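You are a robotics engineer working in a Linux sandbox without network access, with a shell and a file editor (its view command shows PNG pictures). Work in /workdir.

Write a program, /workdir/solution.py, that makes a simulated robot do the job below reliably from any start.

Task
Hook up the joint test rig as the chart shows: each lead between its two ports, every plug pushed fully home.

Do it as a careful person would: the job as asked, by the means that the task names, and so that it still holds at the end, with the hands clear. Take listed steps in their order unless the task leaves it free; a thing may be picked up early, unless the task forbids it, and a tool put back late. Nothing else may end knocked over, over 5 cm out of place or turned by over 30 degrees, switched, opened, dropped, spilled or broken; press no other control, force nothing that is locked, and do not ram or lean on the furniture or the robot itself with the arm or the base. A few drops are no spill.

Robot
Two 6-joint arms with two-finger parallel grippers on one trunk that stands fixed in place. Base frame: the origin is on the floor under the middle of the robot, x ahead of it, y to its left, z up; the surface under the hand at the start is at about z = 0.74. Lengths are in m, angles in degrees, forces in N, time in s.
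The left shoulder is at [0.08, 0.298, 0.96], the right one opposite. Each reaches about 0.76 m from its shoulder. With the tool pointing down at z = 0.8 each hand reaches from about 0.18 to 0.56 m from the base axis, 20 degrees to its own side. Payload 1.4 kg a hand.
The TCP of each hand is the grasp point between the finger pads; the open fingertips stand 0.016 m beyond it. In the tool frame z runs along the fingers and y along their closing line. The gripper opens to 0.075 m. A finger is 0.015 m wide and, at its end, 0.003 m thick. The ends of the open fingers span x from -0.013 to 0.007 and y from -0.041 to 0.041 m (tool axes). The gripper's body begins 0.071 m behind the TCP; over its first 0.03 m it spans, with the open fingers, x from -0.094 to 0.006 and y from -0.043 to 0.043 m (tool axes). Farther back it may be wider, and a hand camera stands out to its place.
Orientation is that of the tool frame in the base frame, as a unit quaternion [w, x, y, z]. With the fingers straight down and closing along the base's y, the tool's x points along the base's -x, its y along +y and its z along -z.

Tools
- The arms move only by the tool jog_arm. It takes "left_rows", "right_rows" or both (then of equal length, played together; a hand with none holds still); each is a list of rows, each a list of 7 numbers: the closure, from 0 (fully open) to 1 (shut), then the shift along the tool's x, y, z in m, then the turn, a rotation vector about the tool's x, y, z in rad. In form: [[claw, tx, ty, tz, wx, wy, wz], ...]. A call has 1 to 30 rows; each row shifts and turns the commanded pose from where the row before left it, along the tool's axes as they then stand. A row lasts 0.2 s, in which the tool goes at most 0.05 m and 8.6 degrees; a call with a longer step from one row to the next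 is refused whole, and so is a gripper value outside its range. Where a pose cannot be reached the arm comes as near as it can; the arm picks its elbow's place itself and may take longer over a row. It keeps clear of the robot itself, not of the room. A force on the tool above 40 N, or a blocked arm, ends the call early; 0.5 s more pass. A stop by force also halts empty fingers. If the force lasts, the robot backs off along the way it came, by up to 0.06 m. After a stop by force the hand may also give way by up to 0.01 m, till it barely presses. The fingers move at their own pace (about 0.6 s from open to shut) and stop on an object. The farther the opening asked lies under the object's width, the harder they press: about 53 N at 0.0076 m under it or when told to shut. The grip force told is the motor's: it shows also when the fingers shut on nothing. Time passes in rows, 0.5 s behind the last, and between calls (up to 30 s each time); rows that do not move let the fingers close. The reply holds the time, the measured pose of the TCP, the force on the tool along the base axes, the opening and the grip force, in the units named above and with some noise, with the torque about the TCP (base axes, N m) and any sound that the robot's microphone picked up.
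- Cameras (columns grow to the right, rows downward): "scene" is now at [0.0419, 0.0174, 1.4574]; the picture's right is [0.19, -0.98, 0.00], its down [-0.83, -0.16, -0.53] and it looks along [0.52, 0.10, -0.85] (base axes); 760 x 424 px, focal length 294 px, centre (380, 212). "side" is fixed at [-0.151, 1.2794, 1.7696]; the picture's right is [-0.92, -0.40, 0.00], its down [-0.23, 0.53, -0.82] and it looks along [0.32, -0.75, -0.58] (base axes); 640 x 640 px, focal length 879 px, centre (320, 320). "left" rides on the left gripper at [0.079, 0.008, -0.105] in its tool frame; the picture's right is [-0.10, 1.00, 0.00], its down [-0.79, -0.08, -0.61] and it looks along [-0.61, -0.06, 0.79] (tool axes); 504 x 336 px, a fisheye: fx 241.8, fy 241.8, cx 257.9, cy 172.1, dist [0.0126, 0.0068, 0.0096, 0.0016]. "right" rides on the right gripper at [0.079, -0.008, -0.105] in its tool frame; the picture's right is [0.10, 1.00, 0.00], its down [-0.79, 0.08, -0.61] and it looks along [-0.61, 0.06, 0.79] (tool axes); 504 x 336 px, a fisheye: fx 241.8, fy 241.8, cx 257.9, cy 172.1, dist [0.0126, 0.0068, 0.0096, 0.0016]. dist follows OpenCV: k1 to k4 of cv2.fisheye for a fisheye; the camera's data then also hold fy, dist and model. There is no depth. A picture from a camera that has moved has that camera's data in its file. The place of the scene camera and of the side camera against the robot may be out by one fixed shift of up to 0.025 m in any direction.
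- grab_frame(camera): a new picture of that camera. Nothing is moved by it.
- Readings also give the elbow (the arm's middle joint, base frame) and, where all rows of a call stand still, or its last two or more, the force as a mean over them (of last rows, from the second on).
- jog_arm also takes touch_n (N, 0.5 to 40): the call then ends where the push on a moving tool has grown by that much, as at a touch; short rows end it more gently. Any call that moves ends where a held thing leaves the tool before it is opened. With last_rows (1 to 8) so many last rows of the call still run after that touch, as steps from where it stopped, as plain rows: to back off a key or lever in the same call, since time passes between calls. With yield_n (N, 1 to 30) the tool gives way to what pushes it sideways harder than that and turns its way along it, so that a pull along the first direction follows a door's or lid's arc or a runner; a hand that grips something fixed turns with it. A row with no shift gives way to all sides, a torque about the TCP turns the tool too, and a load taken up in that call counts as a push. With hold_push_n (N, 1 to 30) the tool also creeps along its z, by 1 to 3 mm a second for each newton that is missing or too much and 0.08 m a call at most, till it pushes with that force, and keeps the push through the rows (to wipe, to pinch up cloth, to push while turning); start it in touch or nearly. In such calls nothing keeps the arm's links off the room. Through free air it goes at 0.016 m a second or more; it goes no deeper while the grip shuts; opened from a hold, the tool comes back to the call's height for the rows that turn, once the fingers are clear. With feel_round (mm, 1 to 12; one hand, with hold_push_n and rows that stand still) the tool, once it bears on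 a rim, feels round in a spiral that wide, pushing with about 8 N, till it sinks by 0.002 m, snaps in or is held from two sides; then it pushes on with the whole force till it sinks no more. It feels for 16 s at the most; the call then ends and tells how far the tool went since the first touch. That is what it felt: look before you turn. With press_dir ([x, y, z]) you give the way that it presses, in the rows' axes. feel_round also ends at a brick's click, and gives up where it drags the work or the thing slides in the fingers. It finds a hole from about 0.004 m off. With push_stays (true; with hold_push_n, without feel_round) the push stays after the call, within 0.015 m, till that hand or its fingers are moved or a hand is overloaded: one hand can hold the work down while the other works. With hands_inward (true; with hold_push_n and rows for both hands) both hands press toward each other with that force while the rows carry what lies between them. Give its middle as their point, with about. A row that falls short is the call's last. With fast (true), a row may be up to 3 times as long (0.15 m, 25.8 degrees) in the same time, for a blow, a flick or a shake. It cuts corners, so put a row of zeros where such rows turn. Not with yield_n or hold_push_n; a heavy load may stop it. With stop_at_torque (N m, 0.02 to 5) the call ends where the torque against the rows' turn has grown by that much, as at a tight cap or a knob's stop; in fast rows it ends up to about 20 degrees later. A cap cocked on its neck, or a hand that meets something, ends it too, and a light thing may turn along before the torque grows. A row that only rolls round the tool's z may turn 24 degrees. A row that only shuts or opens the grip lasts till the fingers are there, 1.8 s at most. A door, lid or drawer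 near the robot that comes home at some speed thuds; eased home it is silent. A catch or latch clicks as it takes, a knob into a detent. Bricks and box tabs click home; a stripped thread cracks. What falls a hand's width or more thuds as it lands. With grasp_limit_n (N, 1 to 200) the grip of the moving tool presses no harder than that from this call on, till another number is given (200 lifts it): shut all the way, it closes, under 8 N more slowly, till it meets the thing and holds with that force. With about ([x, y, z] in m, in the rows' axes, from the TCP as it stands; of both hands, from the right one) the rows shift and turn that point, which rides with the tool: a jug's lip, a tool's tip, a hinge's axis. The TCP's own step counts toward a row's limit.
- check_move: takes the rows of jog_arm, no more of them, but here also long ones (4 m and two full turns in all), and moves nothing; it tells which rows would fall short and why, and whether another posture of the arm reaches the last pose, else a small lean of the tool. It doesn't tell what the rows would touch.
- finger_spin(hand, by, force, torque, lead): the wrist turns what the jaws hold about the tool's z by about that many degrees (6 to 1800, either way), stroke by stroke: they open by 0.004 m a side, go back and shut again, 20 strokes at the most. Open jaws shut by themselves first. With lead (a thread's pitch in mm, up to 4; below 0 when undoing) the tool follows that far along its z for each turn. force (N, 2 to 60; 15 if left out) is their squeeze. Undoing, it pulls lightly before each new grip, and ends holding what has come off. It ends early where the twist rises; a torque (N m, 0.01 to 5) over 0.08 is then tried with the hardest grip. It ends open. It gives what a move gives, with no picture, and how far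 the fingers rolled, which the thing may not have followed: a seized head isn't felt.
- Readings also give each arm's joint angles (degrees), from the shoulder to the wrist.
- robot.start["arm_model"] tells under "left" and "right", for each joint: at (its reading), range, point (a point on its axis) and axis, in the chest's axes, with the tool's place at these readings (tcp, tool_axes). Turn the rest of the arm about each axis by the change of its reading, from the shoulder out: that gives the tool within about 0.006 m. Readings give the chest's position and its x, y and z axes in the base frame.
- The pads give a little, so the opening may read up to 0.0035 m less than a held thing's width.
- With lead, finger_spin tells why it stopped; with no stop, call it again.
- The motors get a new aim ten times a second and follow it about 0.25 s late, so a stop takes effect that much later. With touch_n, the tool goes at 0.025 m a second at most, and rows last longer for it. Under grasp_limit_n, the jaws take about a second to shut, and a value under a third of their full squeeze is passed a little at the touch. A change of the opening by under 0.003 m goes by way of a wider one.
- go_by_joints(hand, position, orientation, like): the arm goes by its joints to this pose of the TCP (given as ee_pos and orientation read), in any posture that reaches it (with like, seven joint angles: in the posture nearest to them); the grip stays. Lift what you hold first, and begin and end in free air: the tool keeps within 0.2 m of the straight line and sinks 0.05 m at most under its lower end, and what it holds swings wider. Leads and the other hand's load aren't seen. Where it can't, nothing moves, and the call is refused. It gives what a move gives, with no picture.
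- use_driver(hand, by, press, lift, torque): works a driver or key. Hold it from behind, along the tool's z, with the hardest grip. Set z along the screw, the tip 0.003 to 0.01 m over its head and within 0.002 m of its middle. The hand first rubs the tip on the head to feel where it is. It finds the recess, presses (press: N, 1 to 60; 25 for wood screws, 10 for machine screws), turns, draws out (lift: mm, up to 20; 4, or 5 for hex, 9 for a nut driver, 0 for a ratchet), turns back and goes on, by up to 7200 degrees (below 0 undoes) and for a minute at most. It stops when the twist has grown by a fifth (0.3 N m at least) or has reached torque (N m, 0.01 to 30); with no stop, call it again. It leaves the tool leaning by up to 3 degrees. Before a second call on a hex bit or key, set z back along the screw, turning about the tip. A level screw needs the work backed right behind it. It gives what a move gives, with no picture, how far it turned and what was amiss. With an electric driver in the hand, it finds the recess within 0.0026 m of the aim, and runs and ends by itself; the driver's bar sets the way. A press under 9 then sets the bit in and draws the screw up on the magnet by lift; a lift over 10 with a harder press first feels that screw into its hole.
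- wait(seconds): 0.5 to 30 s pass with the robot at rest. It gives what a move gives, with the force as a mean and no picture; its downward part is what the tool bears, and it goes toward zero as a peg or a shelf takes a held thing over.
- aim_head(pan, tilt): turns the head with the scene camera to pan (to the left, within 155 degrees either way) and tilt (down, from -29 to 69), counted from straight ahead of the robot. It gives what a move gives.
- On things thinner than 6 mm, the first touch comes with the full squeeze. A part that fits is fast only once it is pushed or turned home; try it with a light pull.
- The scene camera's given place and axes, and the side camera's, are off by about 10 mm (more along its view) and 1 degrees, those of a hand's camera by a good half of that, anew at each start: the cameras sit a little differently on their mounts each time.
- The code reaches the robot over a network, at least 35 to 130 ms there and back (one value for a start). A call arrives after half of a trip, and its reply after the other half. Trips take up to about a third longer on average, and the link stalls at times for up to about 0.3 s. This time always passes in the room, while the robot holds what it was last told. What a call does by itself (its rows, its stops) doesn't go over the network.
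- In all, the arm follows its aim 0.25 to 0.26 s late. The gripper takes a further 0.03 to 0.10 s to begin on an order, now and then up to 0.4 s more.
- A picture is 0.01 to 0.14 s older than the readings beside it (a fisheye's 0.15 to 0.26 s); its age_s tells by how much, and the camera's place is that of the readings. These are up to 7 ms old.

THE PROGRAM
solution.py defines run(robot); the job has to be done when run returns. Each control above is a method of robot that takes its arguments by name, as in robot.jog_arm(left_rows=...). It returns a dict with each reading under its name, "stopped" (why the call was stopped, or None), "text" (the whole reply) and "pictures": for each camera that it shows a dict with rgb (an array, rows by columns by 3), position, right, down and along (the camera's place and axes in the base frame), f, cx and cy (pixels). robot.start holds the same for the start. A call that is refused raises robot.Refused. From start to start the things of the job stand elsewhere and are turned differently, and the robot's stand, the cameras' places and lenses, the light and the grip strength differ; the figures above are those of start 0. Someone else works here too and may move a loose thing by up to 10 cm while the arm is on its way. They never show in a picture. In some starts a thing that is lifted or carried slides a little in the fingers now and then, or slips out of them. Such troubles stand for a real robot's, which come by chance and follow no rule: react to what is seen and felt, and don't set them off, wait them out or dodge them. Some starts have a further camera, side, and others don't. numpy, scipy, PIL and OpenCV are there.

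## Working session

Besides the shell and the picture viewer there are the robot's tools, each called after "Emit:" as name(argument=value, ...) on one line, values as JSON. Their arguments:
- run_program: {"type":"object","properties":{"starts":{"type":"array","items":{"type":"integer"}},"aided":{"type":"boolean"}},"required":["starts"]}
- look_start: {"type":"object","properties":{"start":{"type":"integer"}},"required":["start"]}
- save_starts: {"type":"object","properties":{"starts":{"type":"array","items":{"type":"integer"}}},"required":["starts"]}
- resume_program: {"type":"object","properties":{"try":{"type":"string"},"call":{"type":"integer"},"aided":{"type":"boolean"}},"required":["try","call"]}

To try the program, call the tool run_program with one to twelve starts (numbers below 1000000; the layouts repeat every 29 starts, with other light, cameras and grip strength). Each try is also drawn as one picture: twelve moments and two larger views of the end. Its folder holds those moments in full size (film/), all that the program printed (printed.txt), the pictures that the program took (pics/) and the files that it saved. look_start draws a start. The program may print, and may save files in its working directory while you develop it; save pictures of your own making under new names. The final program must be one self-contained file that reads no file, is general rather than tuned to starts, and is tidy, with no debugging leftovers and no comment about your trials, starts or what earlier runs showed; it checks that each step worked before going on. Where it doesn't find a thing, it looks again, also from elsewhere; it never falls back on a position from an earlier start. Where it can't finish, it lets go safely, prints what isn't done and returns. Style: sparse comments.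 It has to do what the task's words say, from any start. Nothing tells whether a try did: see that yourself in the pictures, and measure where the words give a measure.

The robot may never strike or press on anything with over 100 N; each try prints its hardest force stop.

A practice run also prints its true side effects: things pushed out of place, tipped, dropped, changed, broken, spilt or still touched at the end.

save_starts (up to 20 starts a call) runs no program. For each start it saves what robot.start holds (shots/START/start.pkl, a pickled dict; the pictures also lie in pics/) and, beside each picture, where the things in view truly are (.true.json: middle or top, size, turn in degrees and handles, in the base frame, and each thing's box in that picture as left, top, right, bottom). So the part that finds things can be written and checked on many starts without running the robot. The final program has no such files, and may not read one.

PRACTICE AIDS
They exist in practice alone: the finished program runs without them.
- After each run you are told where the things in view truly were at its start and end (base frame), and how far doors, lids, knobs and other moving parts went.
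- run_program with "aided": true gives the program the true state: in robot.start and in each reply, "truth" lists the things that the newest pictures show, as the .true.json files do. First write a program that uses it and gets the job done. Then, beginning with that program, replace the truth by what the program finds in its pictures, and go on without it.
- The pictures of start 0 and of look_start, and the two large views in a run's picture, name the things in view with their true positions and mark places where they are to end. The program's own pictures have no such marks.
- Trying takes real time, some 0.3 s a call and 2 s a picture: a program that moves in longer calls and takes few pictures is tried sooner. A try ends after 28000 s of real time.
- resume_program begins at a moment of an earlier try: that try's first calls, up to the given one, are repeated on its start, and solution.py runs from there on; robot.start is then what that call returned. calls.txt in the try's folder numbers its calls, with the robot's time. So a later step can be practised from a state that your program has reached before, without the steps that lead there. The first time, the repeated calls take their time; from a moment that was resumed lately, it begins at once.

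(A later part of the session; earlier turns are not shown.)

```bash
cd /workdir && cat src/a_base.py src/b_rig.py
```

```text
"""Hooks up the joint test rig: five leads, ten plugs, guided by the hand cameras."""
import contextlib
import functools
import itertools

import cv2
import numpy as np
from scipy.spatial.transform import Rotation

MM = 0.001
DEG = np.pi / 180
TABLE_Z = 0.74


# ---------------------------------------------------------------- geometry

def rotation(vector):
    return Rotation.from_rotvec(vector).as_matrix()


def rotation_vector(matrix):
    return Rotation.from_matrix(matrix).as_rotvec()


def pose(position=(0, 0, 0), axes=np.eye(3)):
    result = np.eye(4)
    result[:3, :3], result[:3, 3] = axes, position
    return result


def flat_pose(x, y, z, yaw):
    return pose((x, y, z), rotation([0, 0, yaw]))


def small_pose(step):
    return pose(step[:3], rotation(step[3:]))


def small_poses(steps):
    result = np.tile(np.eye(4), (len(steps), 1, 1))
    result[:, :3, :3], result[:, :3, 3] = Rotation.from_rotvec(steps[:, 3:]).as_matrix(), steps[:, :3]
    return result


def pose_step(T):
    return np.r_[T[:3, 3], rotation_vector(T[:3, :3])]


def inverse(T):
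    return pose(-T[:3, :3].T @ T[:3, 3], T[:3, :3].T)


def between(first, last, share):
    turn = rotation_vector(first[:3, :3].T @ last[:3, :3])
    return pose(share * (last - first)[:3, 3]) @ first @ pose(axes=rotation(share * turn))


def apply(T, points):
    return np.asarray(points) @ T[:3, :3].T + T[:3, 3]


def unit(vectors):
    return vectors / np.maximum(np.linalg.norm(vectors, axis=-1, keepdims=True), 1e-12)


def yaw_of(T):
    return np.arctan2(T[1, 0], T[0, 0])


def wrap(angle):
    return (angle + np.pi) % (2 * np.pi) - np.pi


def ramp(value, start, end):
    return np.clip((value - start) / (end - start), 0, 1)


def spread(x, y, z, roll, pitch, yaw):
    """A pose's covariance from its deviations in mm and degrees."""
    return np.diag([x * MM, y * MM, z * MM, roll * DEG, pitch * DEG, yaw * DEG]) ** 2


def along_line(a, b, spacing, margin=0.0):
    """Points on a segment, and its direction at each."""
    a, b = np.array(a, float), np.array(b, float)
    length = np.linalg.norm(b - a)
    count = max(2, int((length - 2 * margin) / spacing) + 1)
    way = (b - a) / length
    return a + np.linspace(margin, length - margin, count)[:, None] * way, np.tile(way, (count, 1))


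# ---------------------------------------------------------------- pictures

class Picture:
    def __init__(self, data):
        self.raw = data['rgb']
        self.rgb = cv2.GaussianBlur(self.raw.astype(np.float32), (0, 0), 0.6)
        self.soft = np.log(cv2.GaussianBlur(self.rgb, (0, 0), 1.2) + 20)
        self.height, self.width = self.raw.shape[:2]
        self.focal = np.array([data['f'], data.get('fy', data['f'])])
        self.centre = np.array([data['cx'], data['cy']]) - 0.5
        self.dist = data.get('dist') if data.get('model') == 'fisheye' else None
        axes = np.column_stack([data['right'], data['down'], data['along']])
        self.given = pose(data['position'], Rotation.from_matrix(axes).as_matrix())
        self.free = np.zeros((self.height, self.width), np.uint8)
        self.free[2:-2, 2:-2] = 1
        if self.dist is not None:
            rows, columns = np.indices(self.free.shape)
            self.free[np.hypot(columns - self.centre[0], rows - self.centre[1]) > 1.06 * self.focal[0]] = 0

    def _bend(self, angle):
        return angle * np.polyval([*self.dist[::-1], 1], angle * angle)

    def project(self, points):
        """Pixels of points given in the camera's frame."""
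        if self.dist is None:
            return self.centre + self.focal * points[..., :2] / np.maximum(points[..., 2:], 1e-3)
        radius = np.maximum(np.hypot(points[..., 0], points[..., 1]), 1e-9)
        scale = self._bend(np.arctan2(radius, points[..., 2])) / radius
        return self.centre + self.focal * points[..., :2] * scale[..., None]

    def rays(self, pixels):
        flat = (np.asarray(pixels) - self.centre) / self.focal
        if self.dist is None:
            return unit(np.concatenate([flat, np.ones_like(flat[..., :1])], -1))
        radius = np.maximum(np.linalg.norm(flat, axis=-1, keepdims=True), 1e-9)
        table = np.linspace(0, 1.5, 600)
        angle = np.interp(radius, self._bend(table), table)
        return np.concatenate([flat / radius * np.sin(angle), np.cos(angle)], -1)

    def sample(self, pixels, image=None, mode=cv2.INTER_LINEAR):
        image = self.rgb if image is None else image
        flat = np.clip(pixels, -9, 9999).reshape(-1, 2).astype(np.float32)
        padded = np.zeros((-(-max(len(flat), 1) // 256) * 256, 2), np.float32)
        padded[:len(flat)] = flat
        values = cv2.remap(image, padded.reshape(-1, 256, 2), None, mode)
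        return values.reshape(-1, *image.shape[2:])[:len(flat)].reshape(pixels.shape[:-1] + image.shape[2:])

    def is_free(self, pixels):
        return self.sample(pixels, self.free, cv2.INTER_NEAREST) > 0

    def normals(self, points, ways):
        """Pixels of edge points, and the edges' normals in the picture."""
        pixels = self.project(points)
        way = unit(self.project(points + 1e-4 * ways) - pixels)
        return pixels, np.column_stack([way[:, 1], -way[:, 0]])

    def seek_edges(self, pixels, normals, contrast, reach):
        """Offsets along the normals to the best edge, and its strength.

        contrast is the expected change of colour along each normal; zero accepts any."""
        offsets = np.arange(-reach - 1, reach + 1.1, 0.5)
        across = np.column_stack([-normals[:, 1], normals[:, 0]])
        line = pixels[:, None] + offsets[:, None] * normals[:, None]
        colour = sum(self.sample(line + k * across[:, None]) for k in (-1, 0, 1)) / 3
        change = (colour[:, 3:] - colour[:, :-3]) / (colour.mean(1, keepdims=True) + 20)
        offsets = (offsets[3:] + offsets[:-3]) / 2
        known = np.any(contrast != 0, axis=1)[:, None]
        strength = np.where(known, np.einsum('nsc,nc->ns', change, unit(contrast)), np.linalg.norm(change, axis=2))
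        peaks = np.zeros_like(strength)
        inner = strength[:, 1:-1]
        peaks[:, 1:-1] = np.where((inner >= strength[:, :-2]) & (inner > strength[:, 2:]), np.maximum(inner, 0), 0)
        best = np.clip(np.argmax(peaks * np.exp(-0.5 * (offsets / reach) ** 2), axis=1), 1, len(offsets) - 2)
        rows = np.arange(len(best))
        a, b, c = strength[rows, best - 1], strength[rows, best], strength[rows, best + 1]
        shift = np.clip(0.5 * (a - c) / np.minimum(a - 2 * b + c, -1e-6), -1, 1)
        return offsets[best] + 0.5 * shift, peaks[rows, best] * self.is_free(pixels)


class Marks:
    """Model points, each with the line in the picture on which it was found."""

    def __init__(self):
        self.points, self.pixels, self.normals = np.zeros((0, 3)), np.zeros((0, 2)), np.zeros((0, 2))
        self.sigmas = np.zeros(0)
        self.sought = 0

    def add(self, points, pixels, normals, sigma):
        self.points = np.vstack([self.points, points])
        self.pixels = np.vstack([self.pixels, pixels])
        self.normals = np.vstack([self.normals, normals])
        self.sigmas = np.r_[self.sigmas, np.broadcast_to(sigma, len(points))]

    def add_edges(self, picture, T, points, ways, contrast, reach, sigma, least=0.04):
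        pixels, normals = picture.normals(apply(T, points), ways @ T[:3, :3].T)
        offsets, strength = picture.seek_edges(pixels, normals, contrast, reach)
        keep = strength > least
        sigmas = sigma * (1 + least / np.maximum(strength, least))
        self.add(points[keep], (pixels + offsets[:, None] * normals)[keep], normals[keep], sigmas[keep])

    def errors(self, picture, T):
        return np.sum((picture.project(apply(T, self.points)) - self.pixels) * self.normals, axis=1)

    def solve(self, picture, model, x, prior, cutoff, swell=0.0):
        """Robust fit of x, where model(x) is the model's pose in the camera and x has the covariance prior.

        All marks may share one offset along their normals, of about swell pixels."""
        information = np.linalg.inv(prior)
        total = information
        for _ in range(3):
            error = self.errors(picture, model(x))
            slope = np.column_stack([(self.errors(picture, model(x + step)) - error) / 1e-5
                                     for step in 1e-5 * np.eye(len(x))])
            weight = np.clip(1 - (error / cutoff) ** 2, 0, 1) ** 2 / self.sigmas ** 2
            weighted = slope.T * weight - np.outer(slope.T @ weight, weight) * swell ** 2 / (1 + swell ** 2 * weight.sum())
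            total = information + weighted @ slope
            x = x - np.linalg.solve(total, weighted @ error + information @ x)
        return x, np.linalg.inv(total)


# ---------------------------------------------------------------- the rig
# Rig frame: origin at the foot of the drive's face, x into the rig, y to the left, z up.

PORT_Z, FOOT_Z = 35 * MM, 1.7 * MM
PORTS = {'MOTOR': 0.265, 'ENCODER': 0.22, 'BRAKE': 0.175, 'X1': 0.088, 'X2': 0.044, 'X3': 0.0,
         'X4': -0.044, 'X5': -0.088, 'STOP': -0.1802, 'SUPPLY': -0.281}
CHART = {'orange': ('X1', 'MOTOR'), 'green': ('X2', 'ENCODER'), 'grey': ('X3', 'BRAKE'),
         'yellow': ('X4', 'STOP'), 'blue': ('X5', 'SUPPLY')}
LEAD_OF = {port: colour for colour, ports in CHART.items() for port in ports}
HOLES = {'orange': (6.0, 6.0), 'green': (6.5, 4.5), 'grey': (4.5, 4.5), 'yellow': (4.5, 4.5), 'blue': (4.5, 4.5)}
LABEL_OFFSET = np.array([0, 3.5, 20.2]) * MM

# Units as (middle y, width, depth, height, colour).
UNITS = [(0.22, 0.143, 0.080, 0.0637, (165, 162, 158)), (0.0, 0.227, 0.080, 0.0632, (42, 44, 48)),
         (-0.18, 0.066, 0.066, 0.0638, (150, 122, 25)), (-0.2805, 0.079, 0.078, 0.0697, (105, 113, 118))]
MAT_COLOUR = (86, 105, 115)
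BUTTON = np.array([0.034, -0.18, 0.084])

# What the hands keep clear of, as boxes (lowest corner, highest corner): units, motor, fins, button, chart.
BULK = [((0, y - width / 2, 0), (depth, y + width / 2, height)) for y, width, depth, height, _ in UNITS] + [
    ((0.008, 0.17, 0), (0.075, 0.275, 0.125)), ((0.025, -0.11, 0), (0.08, 0.11, 0.082)),
    ((0.005, -0.21, 0), (0.06, -0.15, 0.098)), ((0.11, -0.5, 0), (0.3, 0.5, 0.3))]


def port_point(name):
    return np.array([0, PORTS[name], PORT_Z])


def rig_edges():
    points, ways = [], []
    for y, width, depth, height, _ in UNITS:
        left, right = y + width / 2, y - width / 2
        lines = [((0, left, FOOT_Z), (0, right, FOOT_Z))]
        for side in (left, right):
            corners = [(0, side, FOOT_Z), (0, side, height), (depth, side, height), (depth, side, FOOT_Z)]
            lines += zip(corners, corners[1:] + corners[:1])
        for a, b in lines:
            p, w = along_line(a, b, 5 * MM, 5 * MM)
            points.append(p)
            ways.append(w)
    return np.vstack(points), np.vstack(ways)


RIG_EDGES = rig_edges()


def cast_on_rig(origin, rays):
    """Index of the unit that each ray meets first (len(UNITS) for none), and how far it goes."""
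    found, nearest = np.full(len(rays), len(UNITS)), np.full(len(rays), np.inf)
    rays = np.where(np.abs(rays) < 1e-9, 1e-9, rays)
    for index, (y, width, depth, height, _) in enumerate(UNITS):
        a = (np.array([0, y - width / 2, FOOT_Z]) - origin) / rays
        b = (np.array([depth, y + width / 2, height]) - origin) / rays
        enter, leave = np.minimum(a, b).max(1), np.maximum(a, b).min(1)
        hit = (enter < leave) & (enter > 0) & (enter < nearest)
        found[hit], nearest[hit] = index, enter[hit]
    return found, nearest


def rig_outline(picture, camera):
    """The rig's edges that show a change of colour from this camera pose."""
    points, ways = RIG_EDGES
    T = inverse(camera)
    pixels, normals = picture.normals(apply(T, points), ways @ T[:3, :3].T)
    sides = [cast_on_rig(camera[:3, 3], picture.rays(pixels + k * normals) @ camera[:3, :3].T) for k in (-1.5, 1.5)]
    distance = np.linalg.norm(points - camera[:3, 3], axis=1)
    keep = (sides[0][0] != sides[1][0]) & (np.minimum(sides[0][1], sides[1][1]) > distance - 8 * MM)
    colours = np.log(np.array([u[4] for u in UNITS] + [MAT_COLOUR]) + 20.0)
    return points[keep], ways[keep], (colours[sides[1][0]] - colours[sides[0][0]])[keep]


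def face_pattern(kind, name, y, z):
    """Brightness of a port or of its label's X, at offsets in mm from its middle."""
    if kind == 'label':
        stroke = np.minimum(np.abs(y * 0.8 - z * 0.6), np.abs(y * 0.8 + z * 0.6))
        return np.clip(1.3 - stroke, 0, 1) * np.clip(4.6 - np.abs(z), 0, 1)
    half_width, half_height = HOLES[LEAD_OF[name]]
    if half_width == half_height:
        outside = np.hypot(y, z) - half_width
    else:
        outside = np.maximum(np.abs(y) - half_width, np.abs(z) - half_height)
    if name.startswith('X'):
        return np.exp(-0.5 * ((outside - 0.4) / 0.6) ** 2) - 0.3 * np.clip(-outside, 0, 1)
    return np.clip(outside + 0.5, 0, 1)


def seek_on_face(picture, camera, kind, name, reach):
    """Finds a port or a label within reach (pixels) of its expected place: (model point, found point, match)."""
    middle = port_point(name) + (LABEL_OFFSET if kind == 'label' else 0)
    T = inverse(camera)
    probe = picture.project(apply(T, middle + np.array([[0, 0, 0], [0, MM, 0], [0, 0, MM]])))
    scale = np.linalg.norm(probe[1:] - probe[0], axis=1)
    if scale.min() < 0.3:
        return None
    half = np.array([4.5, 6.0]) if kind == 'label' else np.array(HOLES[LEAD_OF[name]]) + 3
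    size, margin = np.round(2 * half).astype(int), np.ceil(2 * reach / scale).astype(int) + 1
    y, z = np.meshgrid(*[np.arange(-n, n + 1) / 2 for n in size + margin])
    pixels = picture.project(apply(T, middle + MM * np.stack([0 * y, y, z], -1)))
    inner = (slice(margin[1], -margin[1]), slice(margin[0], -margin[0]))
    if picture.is_free(pixels[inner]).mean() < 0.9:
        return None
    pattern = face_pattern(kind, name, y, z).astype(np.float32)
    pattern = cv2.GaussianBlur(pattern, (0, 0), sigmaX=1.8 / scale[0], sigmaY=1.8 / scale[1])[inner]
    match = cv2.matchTemplate(picture.sample(pixels).mean(2), pattern, cv2.TM_CCOEFF_NORMED)
    row, column = np.unravel_index(np.argmax(match), match.shape)
    if not (0 < row < match.shape[0] - 1 and 0 < column < match.shape[1] - 1):
        return None
    shift = [(a - c) / min(2 * (a - 2 * b + c), -1e-9)
             for a, b, c in (match[row, column - 1:column + 2], match[row - 1:row + 2, column])]
    offset = (np.array([column, row]) + shift - margin) / 2
    return middle, middle + MM * np.r_[0, offset], match[row, column]


def rig_marks(picture, camera, taken, reach):
    marks = Marks()
    T = inverse(camera)
    points, ways, contrast = rig_outline(picture, camera)
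    marks.add_edges(picture, T, points, ways, contrast, reach, 2.0)
    marks.sought = 0.45 * picture.is_free(picture.project(apply(T, points))).sum()
    features = [('port', name) for name in PORTS if name not in taken]
    features += [('label', name) for name in PORTS if name.startswith('X')]
    for kind, name in features:
        found = seek_on_face(picture, camera, kind, name, reach)
        if found and found[2] > 0.65:
            sigma = 0.3 if kind == 'port' else 0.5
            marks.add([found[0]] * 2, [picture.project(apply(T, found[1]))] * 2, np.eye(2), sigma)
            marks.sought += 2 / sigma
    return marks


def score_rig(picture, cameras, width=2.5):
    """How well the rig's outline fits under each of several like camera poses."""
    points, ways, contrast = rig_outline(picture, cameras[0])
    T = inverse(cameras[0])
    _, normals = picture.normals(apply(T, points), ways @ T[:3, :3].T)
    pixels = picture.project((points - cameras[:, None, :3, 3]) @ cameras[:, :3, :3])
    change = np.subtract(*[picture.sample(pixels + k * normals, picture.soft) for k in (width, -width)])
    size = np.linalg.norm(contrast, axis=1)
    fit = 1 - np.linalg.norm(change - 0.8 * contrast, axis=2) / (0.8 * size)
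    upright = np.where(np.abs(ways[:, 1]) < 0.5, 1.0, 0.5)
    return (np.clip(fit, 0, 1) * np.minimum(size, 1) * upright * picture.is_free(pixels)).sum(1)


def search_rig(picture, camera, prior, random):
    """A coarse change of the camera's pose, drawn from the covariance prior, under which the rig fits."""
    best = np.zeros((15, 6))
    for scale, count, width in ((1.3, 140, 8), (0.5, 60, 6), (0.3, 50, 4), (0.15, 40, 3), (0.08, 30, 2.5)):
        steps = np.repeat(best, count, axis=0) + scale * random.multivariate_normal(np.zeros(6), prior, 15 * count)
        steps = np.vstack([best, steps])
        best = steps[np.argsort(-score_rig(picture, camera @ small_poses(steps), width))[:15]]
    return best[0]


def fit_rig(picture, camera, prior, x, taken=()):
    """Refines x, a change of the camera's pose in its own axes: (share of the rig that fits, x, its covariance)."""
    def model(step):
        return inverse(camera @ small_pose(step))

    for reach, cutoff in ((8, 10.0), (6, 7.0), (4, 4.0), (2.5, 2.0), (2, 1.5)):
        marks = rig_marks(picture, camera @ small_pose(x), taken, reach)
        x, covariance = marks.solve(picture, model, x, prior, cutoff)
    good = np.abs(marks.errors(picture, model(x))) < 1.2
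    return np.sum(good / marks.sigmas) / max(marks.sought, 40), x, covariance


def find_rig(picture):
    """The rig's pose in the base frame from a head picture, starting from its red button; None if not seen."""
    red, green, blue = np.moveaxis(picture.rgb, 2, 0)
    count, _, stats, middles = cv2.connectedComponentsWithStats(
        ((red > 1.7 * green + 10) & (red > 1.7 * blue + 10)).astype(np.uint8))
    best = (0, None)
    shifts = small_poses(np.array([(x, y, 0, 0, 0, 0) for x in range(-15, 16, 5) for y in (-5, 0, 5)]) * MM)
    for index in np.argsort(-stats[1:, cv2.CC_STAT_AREA])[:10] + 1:
        ray = picture.given[:3, :3] @ picture.rays(middles[index])
        if ray[2] > -0.2:
            continue
        button = picture.given[:3, 3] + ray * (TABLE_Z + BUTTON[2] - picture.given[2, 3]) / ray[2]
        for yaw in np.arange(-40, 41, 2) * DEG:
            rigs = flat_pose(*(button - rotation([0, 0, yaw]) @ BUTTON), yaw) @ shifts
            scores = score_rig(picture, np.linalg.inv(rigs) @ picture.given)
            if scores.max() > best[0]:
                best = (scores.max(), rigs[np.argmax(scores)])
    return best[1] if best[0] > 15 else None
```

```bash
cd /workdir && cat src/c_fingers.py src/d_plugs.py
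```

```text
# ---------------------------------------------------------------- the fingers, as the hand camera sees them

FINGER_LEVELS = np.array([14.5, 2.5, -9.5, -21.5, -33.5]) * MM
FINGER_BACK = 6.25 * MM
FINGER_THICKNESS = np.array([2.45, 4.7, 6.6, 10.9, 16.1]) * MM
FINGER_FRONT = np.array([-5.2, -16.1, -24.1, -31.5, -39.5]) * MM


def finger_corners(opening, sign):
    inner = sign * opening / 2
    back = [(FINGER_BACK, inner + sign * t, z) for t, z in zip(FINGER_THICKNESS, FINGER_LEVELS)]
    front = [(x, inner, z) for x, z in zip(FINGER_FRONT, FINGER_LEVELS)]
    return np.array(back[::-1] + [(FINGER_BACK, inner, FINGER_LEVELS[0])] + front)


def fit_mount(picture, mount, opening):
    """The camera's true pose on the tool, from the outline of the open fingers, and the share of it that was met."""
    points, ways = [], []
    for sign in (1, -1):
        corners = finger_corners(opening, sign)
        for a, b in zip(corners, corners[1:]):
            p, w = along_line(a, b, 3 * MM, 0.8 * MM)
            points.append(p)
            ways.append(sign * w)
    points, ways = np.vstack(points), np.vstack(ways)

    def model(x):
        return inverse(pose(x[:3]) @ mount @ pose(axes=rotation(x[3:])))

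    T = inverse(mount)
    _, normals = picture.normals(apply(T, points), ways @ T[:3, :3].T)
    shifts = np.array(list(itertools.product(np.arange(-15, 15.1, 1.5) * MM, repeat=3)))
    pixels = picture.project(apply(T, points - shifts[:, None]))
    bright = np.log(picture.rgb.mean(2) + 20)
    step = picture.sample(pixels - 2 * normals, bright) - picture.sample(pixels + 2 * normals, bright)
    score = np.clip(step, 0, 0.5).sum(1) - 0.1 * np.sum((shifts / (4 * MM)) ** 2, axis=1)
    x = np.r_[shifts[np.argmax(score)], 0, 0, 0]
    for reach in (5, 3, 2):
        marks = Marks()
        marks.add_edges(picture, model(x), points, ways, -np.ones((len(points), 3)), reach, 0.4, 0.15)
        x, _ = marks.solve(picture, model, x, np.diag([4.5 * MM] * 3 + [0.45 * DEG] * 3) ** 2, 0.8 * reach)
    return inverse(model(x)), np.sum(np.abs(marks.errors(picture, model(x))) < 0.8) / len(points)


def gripper_mask(picture, mount, opening):
    mask = np.zeros_like(picture.free)
    parts = [np.array([(x, y, -49 * MM) for x in np.linspace(-95, 8, 9) * MM
                       for y in np.linspace(-1, 1, 7) * (opening / 2 + 22 * MM)]
                      + [(8 * MM, y, -85 * MM) for y in (-0.05, 0, 0.05)])]
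    for sign in (1, -1):
        corners = finger_corners(opening, sign)
        base = np.array([(FINGER_BACK, sign * (opening / 2 + 21 * MM), z) for z in (-45 * MM, -62 * MM)])
        parts += [np.vstack([corners[1:8], corners[1] * (1, 0, 1) + (0, sign * opening / 2, 0)]),
                  np.vstack([base, corners[:2], corners[7:], (-60 * MM, sign * opening / 2, -49 * MM)])]
    for part in parts:
        hull = cv2.convexHull(np.round(picture.project(apply(inverse(mount), part))).astype(np.int32))
        cv2.fillConvexPoly(mask, hull, 1)
    return mask


# ---------------------------------------------------------------- plugs and cables
# Plug frame: origin in the middle of the body's front face, x along the nose, z up.

BODY_LENGTH, HALF_WIDTH, NOSE_LENGTH, RELIEF_RADIUS = 31 * MM, 8.35 * MM, 12 * MM, 3.9 * MM
LEAD_COLOURS = {'orange': (190, 108, 26), 'green': (48, 110, 62), 'grey': (128, 132, 141),
                'yellow': (170, 146, 28), 'blue': (40, 100, 166)}
BODY = np.array([(x, a * (HALF_WIDTH - inset - cut_y), b * (HALF_WIDTH - inset - cut_z))
                 for x, inset in ((0, 1.3 * MM), (-MM, 0), (-28.3 * MM, 0), (-BODY_LENGTH, 2.2 * MM))
                 for a in (1, -1) for b in (1, -1) for cut_y, cut_z in ((0, 2.4 * MM), (2.4 * MM, 0))])
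OWN, OTHERS, BLACK, BRIGHT = range(4)
# Points on the body's top, on the strain relief, round it, on the cable and ahead of the nose.
PROBES = [np.array(group) * MM for group in (
    [(x, 0, 6) for x in (-6, -12, -18, -24)], [(x, 0, 0) for x in (-34, -36, -38)], [(-38, -11, 0), (-38, 11, 0), (-50, 0, 0)],
    [(x, 0, -1) for x in (-46, -49)], [(x, 0, 0) for x in (18, 22, 26)])]
MIDDLE = pose((-BODY_LENGTH / 2, 0, 0))
TRACE_STEPS, TRACE_STEP, TRACE_TURNS = 37, 10 * MM, np.array([-22, -14, -8, -3, 0, 3, 8, 14, 22]) * DEG
MAT_POINTS = np.array([(x, y, 0) for x in np.arange(-0.28, -0.01, 0.006) for y in np.arange(-0.28, 0.38, 0.006)])


def chroma(rgb):
    rgb = np.asarray(rgb, np.float32)
    return np.stack([rgb[..., 0] - rgb[..., 1], rgb[..., 2] - rgb[..., 1]], -1) / (rgb.sum(-1, keepdims=True) + 30)


def sort_colours(picture):
    """Gives the picture a map for each lead's colour and one for black, all judged against the mat."""
    pixels = picture.project(apply(inverse(picture.camera), MAT_POINTS))
    seen = picture.sample(pixels)[picture.is_free(pixels)]
    mat = np.array(MAT_COLOUR, np.float32)
    if len(seen) > 30:
        likely = np.linalg.norm(chroma(seen) - chroma(mat), axis=1) < 0.07
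        mat = np.median(seen[likely], axis=0) if likely.sum() > 20 else mat
    balanced = picture.rgb * (np.array(MAT_COLOUR, np.float32) / mat)
    picture.tint = tint = chroma(balanced) - chroma(MAT_COLOUR)
    bright = balanced.mean(2) / np.mean(MAT_COLOUR)
    picture.layers = {}
    picture.maps = {'black': np.clip((0.65 - balanced.max(2) / max(MAT_COLOUR)) / 0.25, 0, 1)}
    for colour, rgb in LEAD_COLOURS.items():
        way = chroma(rgb) - chroma(MAT_COLOUR)
        share = tint @ way / (way @ way)
        aside = np.linalg.norm(tint - share[..., None] * way, axis=2)
        if colour == 'grey':
            match = np.clip(3 - share, 0, 1) * np.clip(2 - aside / 0.03, 0, 1) * np.clip((bright - 0.45) / 0.2, 0, 1)
        else:
            match = np.clip(2 - aside / (0.02 + 0.06 * np.abs(share)), 0, 1)
        picture.maps[colour] = (np.clip(2 * share - 0.4, 0, 1) * match).astype(np.float32)
    # Where orange or yellow blends into the mat it passes through grey.
    warm = cv2.dilate(picture.maps['orange'] + picture.maps['yellow'], np.ones((5, 5), np.uint8))
    picture.maps['grey'] *= np.clip(1 - 2 * warm, 0, 1)
    picture.maps['orange'] *= 1 - picture.maps['yellow']
    if picture.dist is None:
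        for low, high in BULK[:-1]:
            corners = picture.project(apply(inverse(picture.camera), list(itertools.product(*zip(low, high)))))
            for name in picture.maps:
                if name == 'black' or low[0] > 0:
                    cv2.fillConvexPoly(picture.maps[name], cv2.convexHull(np.round(corners).astype(np.int32)), 0)


def plug_outline(eye, spacing=2 * MM):
    """Points and directions round the body's silhouette, seen from eye (in the plug's frame)."""
    view = unit(BODY.mean(0) - eye)
    across = unit(np.cross(view, [0.3, 0.5, 0.8]))
    rays = BODY - eye
    flat = np.column_stack([rays @ across, rays @ np.cross(view, across)]) / (rays @ view)[:, None]
    corners = BODY[cv2.convexHull((1e3 * flat).astype(np.float32), clockwise=False, returnPoints=False)[:, 0]]
    sides = np.roll(corners, -1, axis=0) - corners
    lengths = np.linalg.norm(np.cross(sides, view), axis=1)
    ends = np.cumsum(lengths)
    along = np.arange(spacing / 2, ends[-1], spacing)
    index = np.searchsorted(ends, along)
    return corners[index] + sides[index] * (1 - (ends[index] - along) / lengths[index])[:, None], unit(sides[index])


def layers(picture, colour):
    """Four maps in one: this lead, the other leads, black, and the log of brightness."""
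    if colour not in picture.layers:
        others = np.max([picture.maps[name] for name in LEAD_COLOURS if name != colour], axis=0)
        picture.layers[colour] = np.dstack([picture.maps[colour], others, picture.maps['black'], np.log(picture.rgb.mean(2) + 20)])
    return picture.layers[colour]


def score_plug(picture, colour, plugs):
    """How much like a plug the picture is at each of several like poses (in the rig frame); 1 at best."""
    views = inverse(picture.camera) @ plugs
    eye = inverse(views[0])[:3, 3]
    points, ways = plug_outline(eye, 3 * MM)
    outward = unit(np.cross(ways, points - eye)) * max(1.5 * MM, 1.5 * np.linalg.norm(eye) / picture.focal[0])
    groups = [points - outward, points + outward, points + 3 * outward, *PROBES]
    pixels = picture.project(np.vstack(groups) @ np.swapaxes(views[:, :3, :3], 1, 2) + views[:, None, :3, 3])
    values = picture.sample(pixels, layers(picture, colour))
    values[~picture.is_free(pixels), :3] = (0, 1, 0)
    inner, outer, far, top, relief, beside, cable, ahead = np.split(values, np.cumsum([len(g) for g in groups[:-1]]), axis=1)

    def differs(a, b):
        return np.clip(np.abs(a[..., BRIGHT] - b[..., BRIGHT]) / 0.12 - 0.4, 0, 1)

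    own, hidden = np.concatenate([inner, top, top], axis=1)[..., [OWN, OTHERS]].mean(1).T
    body = own + 0.7 * np.minimum(hidden, np.minimum(own, 1 - own))
    # On a ground of the plug's own tint, a step in brightness has to do as its border.
    spill = outer[..., OWN] * (1 - far[..., OWN] * differs(inner, outer))
    dark = np.maximum(relief[..., BLACK].mean(1) - beside[..., BLACK].mean(1),
                      0.4 * (relief[..., OTHERS] * (1 - relief[..., OWN])).mean(1))
    tail = 0.8 * dark + 0.2 * cable[..., OWN].mean(1)
    if colour != 'grey':
        return (body - spill.mean(1)) * (0.55 + 0.45 * tail)
    # The metal nose is grey too, and so are the stripes on the mat.
    stripe = (ahead[..., OWN] * (1 - differs(ahead, top[:, :3]))).mean(1)
    sides = (points[:, 0] < -2 * MM) | (np.abs(points[:, 1]) > 5 * MM)
    return (body - spill[:, sides].mean(1) - 0.3 * stripe) * (0.42 + 0.58 * tail)


def seek_plug(picture, colour, point, pivot=-BODY_LENGTH / 2, shifts=(0, -3, 3, -6, 6, -9, 9)):
    """The best level plug of this colour that has x = pivot on its axis near point: (score, pose)."""
    def best_of(point, yaws, shifts):
        offsets = np.array(list(itertools.product(shifts, repeat=2))) * MM
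        found = []
        for yaw in yaws:
            plugs = np.tile(flat_pose(*point, yaw) @ pose((-pivot, 0, 0)), (len(offsets), 1, 1))
            plugs[:, :2, 3] += offsets
            scores = score_plug(picture, colour, plugs)
            found.append((scores.max(), plugs[np.argmax(scores)]))
        return max(found, key=lambda item: item[0])

    score, plug = best_of(point, np.arange(0, 360, 15) * DEG, shifts)
    if score < 0.25:
        return score, plug
    return best_of(apply(plug, (pivot, 0, 0)), yaw_of(plug) + np.arange(-12, 13, 4) * DEG, (0, -1, 1, -2, 2, -3, 3))


def search_plug(picture, colour, plug, covariance, random):
    """The likeliest pose near plug, whose shift and turn about its middle have this covariance."""
    information = np.linalg.inv(covariance)
    best, top = np.zeros(6), -1
    for scale in (1.2, 0.5, 0.2):
        batches = best + scale * random.multivariate_normal(np.zeros(6), covariance, (30, 60))
        batches[:, :, 3:] = batches[:, :1, 3:]
        batches[0] = best + (batches[0] - batches[0, 0])
        for steps in batches:
            scores = score_plug(picture, colour, plug @ MIDDLE @ small_poses(steps) @ inverse(MIDDLE))
            scores -= 0.008 * np.einsum('ni,ij,nj->n', steps, information, steps)
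            if scores.max() > top:
                best, top = steps[np.argmax(scores)], scores.max()
    return plug @ MIDDLE @ small_pose(best) @ inverse(MIDDLE)


def body_middle(plug):
    return (plug @ MIDDLE)[:3, 3]


def find_plugs(picture, colour):
    """All that might be lying plugs of a colour in the picture, as (score, pose), the best first."""
    x, y = np.meshgrid(np.arange(-0.32, -0.005, 2 * MM), np.arange(-0.42, 0.48, 2 * MM), indexing='ij')
    grid = np.stack([x, y, np.full_like(x, HALF_WIDTH)], -1)
    pixels = picture.project(apply(inverse(picture.camera), grid))
    own, _, black, _ = cv2.split(picture.sample(pixels, layers(picture, colour)) * picture.is_free(pixels)[..., None])

    def blur(image, sigma):
        return cv2.GaussianBlur(image, (0, 0), sigma)

    def peaks(image, least):
        found = np.argwhere((image == cv2.dilate(image, np.ones((9, 9)))) & (image > least))
        return [grid[tuple(peak)] for peak in sorted(found, key=lambda peak: -image[tuple(peak)])[:7]]

    found = [seek_plug(picture, colour, point) for point in peaks(blur(own, 3) - 0.7 * blur(own, 9), 0.25)]
    reliefs = (blur(black, 1.2) - 2 * blur(black, 5)) * np.minimum(5 * blur(own, 5), 1)
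    found += [seek_plug(picture, colour, point, -BODY_LENGTH - 5 * MM, (0, -2, 2)) for point in peaks(reliefs, 0.12)]
    plugs = []
    for score, plug in sorted(found, key=lambda item: -item[0]):
        if score > 0.35 and all(np.linalg.norm(body_middle(plug) - body_middle(p)) > 16 * MM for _, p in plugs):
            plugs.append((score, plug))
    return plugs


def trace_cable(picture, colour, plug, sign):
    """Follows a cable over the mat from its plug, favouring turns of this sign. Gives the match and the whole turn."""
    eye, tail = picture.camera[:3, 3], apply(plug, (-BODY_LENGTH - 5 * MM, 0, 0))
    tail = eye + (tail - eye) * (eye[2] - 4 * MM) / (eye[2] - tail[2])
    view, shown = inverse(picture.camera), cv2.GaussianBlur(picture.maps[colour], (0, 0), 0.7)
    # A row for each path: the x, y and z of its end, its turn so far and its score.
    paths = np.array([(*(tail + y * MM * plug[:3, 1]), turn * DEG, -abs(y) / 12 - abs(turn) / 25)
                      for y in range(-6, 7, 2) for turn in (-12, 0, 12)])
    for _ in range(TRACE_STEPS):
        turns = np.tile(TRACE_TURNS, len(paths))
        paths = np.repeat(paths, len(TRACE_TURNS), axis=0)
        paths[:, 3] += turns
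        heading = yaw_of(plug) + paths[:, 3]
        paths[:, :2] -= TRACE_STEP * np.column_stack([np.cos(heading), np.sin(heading)])
        aside = 9 * MM * np.column_stack([-np.sin(heading), np.cos(heading), 0 * heading])
        on, *beside = (picture.sample(picture.project(apply(view, paths[:, :3] + k * aside)), shown) for k in (0, 1, -1))
        bending = np.where(turns * sign > 0, 2 * turns ** 2, 6 * turns ** 2 + 1.5 * np.abs(turns))
        paths[:, 4] += np.clip(2 * on - 1.6 * np.maximum(*beside), 0, 1) - bending
        paths = paths[np.argsort(-paths[:, 4])]
        _, distinct = np.unique(np.round(paths[:, :4] / (3 * MM, 3 * MM, 1, 8 * DEG)) @ (1e6, 1e3, 0, 1), return_index=True)
        paths = paths[np.sort(distinct)[:250]]
    return max(((score / TRACE_STEPS, turn) for *_, turn, score in paths if turn * sign > 45 * DEG), default=(0, 0))


def cable_curl(picture, colour, plug):
    """How far (rad) a cable curls on its way from this plug: positive from the left plug of a U, 0 if it is unclear."""
    match, turn = max(trace_cable(picture, colour, plug, sign) for sign in (1, -1))
    return turn if match > 0.5 and abs(turn) > 130 * DEG else 0


def relief_outline(eye):
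    """The arc where the black strain relief stands out against the body's rear face; none from the front."""
    if eye[0] > -BODY_LENGTH - 0.25 * np.linalg.norm(eye):
        return np.zeros((0, 3)), np.zeros((0, 3))
    angles = np.arctan2(eye[2], eye[1]) + np.linspace(-65, 65, 9) * DEG
    ring = np.column_stack([0 * angles, np.cos(angles), np.sin(angles)])
    return RELIEF_RADIUS * ring - (BODY_LENGTH, 0, 0), np.cross([1, 0, 0], ring)


def add_border(marks, picture, colour, layer, view, outline, reach):
    """Marks where one of a lead's layers falls off, near an outline at the pose view (in the camera's frame).

    Gives how many points of the outline are not hidden."""
    points, ways = outline
    if not len(points):
        return 0
    pixels, normals = picture.normals(apply(view, points), ways @ view[:3, :3].T)
    offsets = np.arange(-reach - 2, reach + 2.1, 0.5)
    values = picture.sample(pixels[:, None] + offsets[:, None] * normals[:, None], layers(picture, colour))
    share, bright = values[..., layer], values[..., BRIGHT]
    ground = picture.sample(pixels + (reach + 5) * normals, layers(picture, colour))[:, layer, None] * (layer == OWN)
    step = np.clip(np.abs(bright[:, :-6] - bright[:, 6:]) / 0.25, 0, 0.8)
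    fall = cv2.blur(share[:, :-6] - share[:, 6:] * (1 - ground * step), (3, 1))
    best = np.argmax(fall * np.exp(-0.5 * (offsets[3:-3] / (1.5 * reach)) ** 2), axis=1)
    strength = fall[np.arange(len(best)), best]
    cables = np.max([picture.maps[name] for name in LEAD_COLOURS if name not in (colour, 'grey')], axis=0)
    shown = (picture.sample(pixels - 1.5 * normals, cables) < 0.5) & picture.is_free(pixels)
    pixels = pixels + offsets[3:-3][best, None] * normals
    profile = picture.sample(pixels[:, None] + np.arange(-2.5, 2.6, 0.5)[:, None] * normals[:, None])
    change = profile[:, 0] - profile[:, -1]
    size = np.linalg.norm(change, axis=1)
    share = np.einsum('nsc,nc->ns', profile - profile[:, -1:], change) / np.maximum(size, 1)[:, None] ** 2
    pixels = pixels + (0.5 * np.clip(share, 0, 1).sum(1) - 2.75)[:, None] * normals
    keep = (strength > 0.4) & (size > 10) & shown & picture.is_free(pixels)
    marks.add(points[keep], pixels[keep], normals[keep], 0.6 + 15 / size[keep])
    return shown.sum()


def fit_plug(picture, colour, view, prior, start=None, reaches=(4, 2.5, 1.5)):
    """Refines a plug's pose in the camera's frame; prior is the covariance of its shift and turn about its middle.

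    Gives the pose, its covariance, and the shares of the body's and of the relief's outline that were met."""
    def model(step):
        return view @ MIDDLE @ small_pose(step) @ inverse(MIDDLE)

    x = np.zeros(6) if start is None else pose_step(inverse(view @ MIDDLE) @ start @ MIDDLE)
    for reach in reaches:
        marks, eye = Marks(), inverse(model(x))[:3, 3]
        body = plug_outline(eye, 1.5 * MM)
        shown = add_border(marks, picture, colour, OWN, model(x), body, reach)
        count = len(marks.points)
        add_border(marks, picture, colour, BLACK, model(x), relief_outline(eye), reach)
        x, covariance = marks.solve(picture, model, x, prior, 1.2 * reach, swell=0.3)
    met = np.abs(marks.errors(picture, model(x))) < 1
    return model(x), covariance, met[:count].sum() / max(shown, 0.6 * len(body[0])), met[count:].sum() / 9


def fit_held(picture, colour, view, slack, random):
    """The pose (in the camera's frame) of a plug that was held at view; None if the picture shows nothing like it."""
    marks = Marks()
    add_border(marks, picture, colour, BLACK, view, relief_outline(inverse(view)[:3, 3]), 3)
    if slack == 1 and len(marks.points) > 5 and np.median(np.abs(marks.errors(picture, view))) < 0.6:
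        return view
    near, _, body, relief = fit_plug(picture, colour, view, slack * spread(0.6, 0.5, 0.7, 0.5, 2, 0.5))
    note('refit', picture, colour, near, body=body, relief=relief, change=inverse(view) @ near)
    if body > 0.5 and relief > 0.7:
        return near
    wide = spread(6, 0.5, 3.5, 0.5, 14, 0.5)
    start = inverse(picture.camera) @ search_plug(picture, colour, picture.camera @ view, wide, random)
    far, _, far_body, _ = fit_plug(picture, colour, view, wide, start)
    gain = np.subtract(*[score_plug(picture, colour, picture.camera @ fit[None])[0] for fit in (far, near)])
    note('refit', picture, colour, far, body=far_body, gain=gain, change=inverse(view) @ far)
    if far_body > 0.55 and gain > 0.3:
        return far
    if body > 0.6 or body > 0.15 and relief > 0.7:
        return near
    return view if body + 0.4 * relief > 0.35 or slack > 1 else None
```

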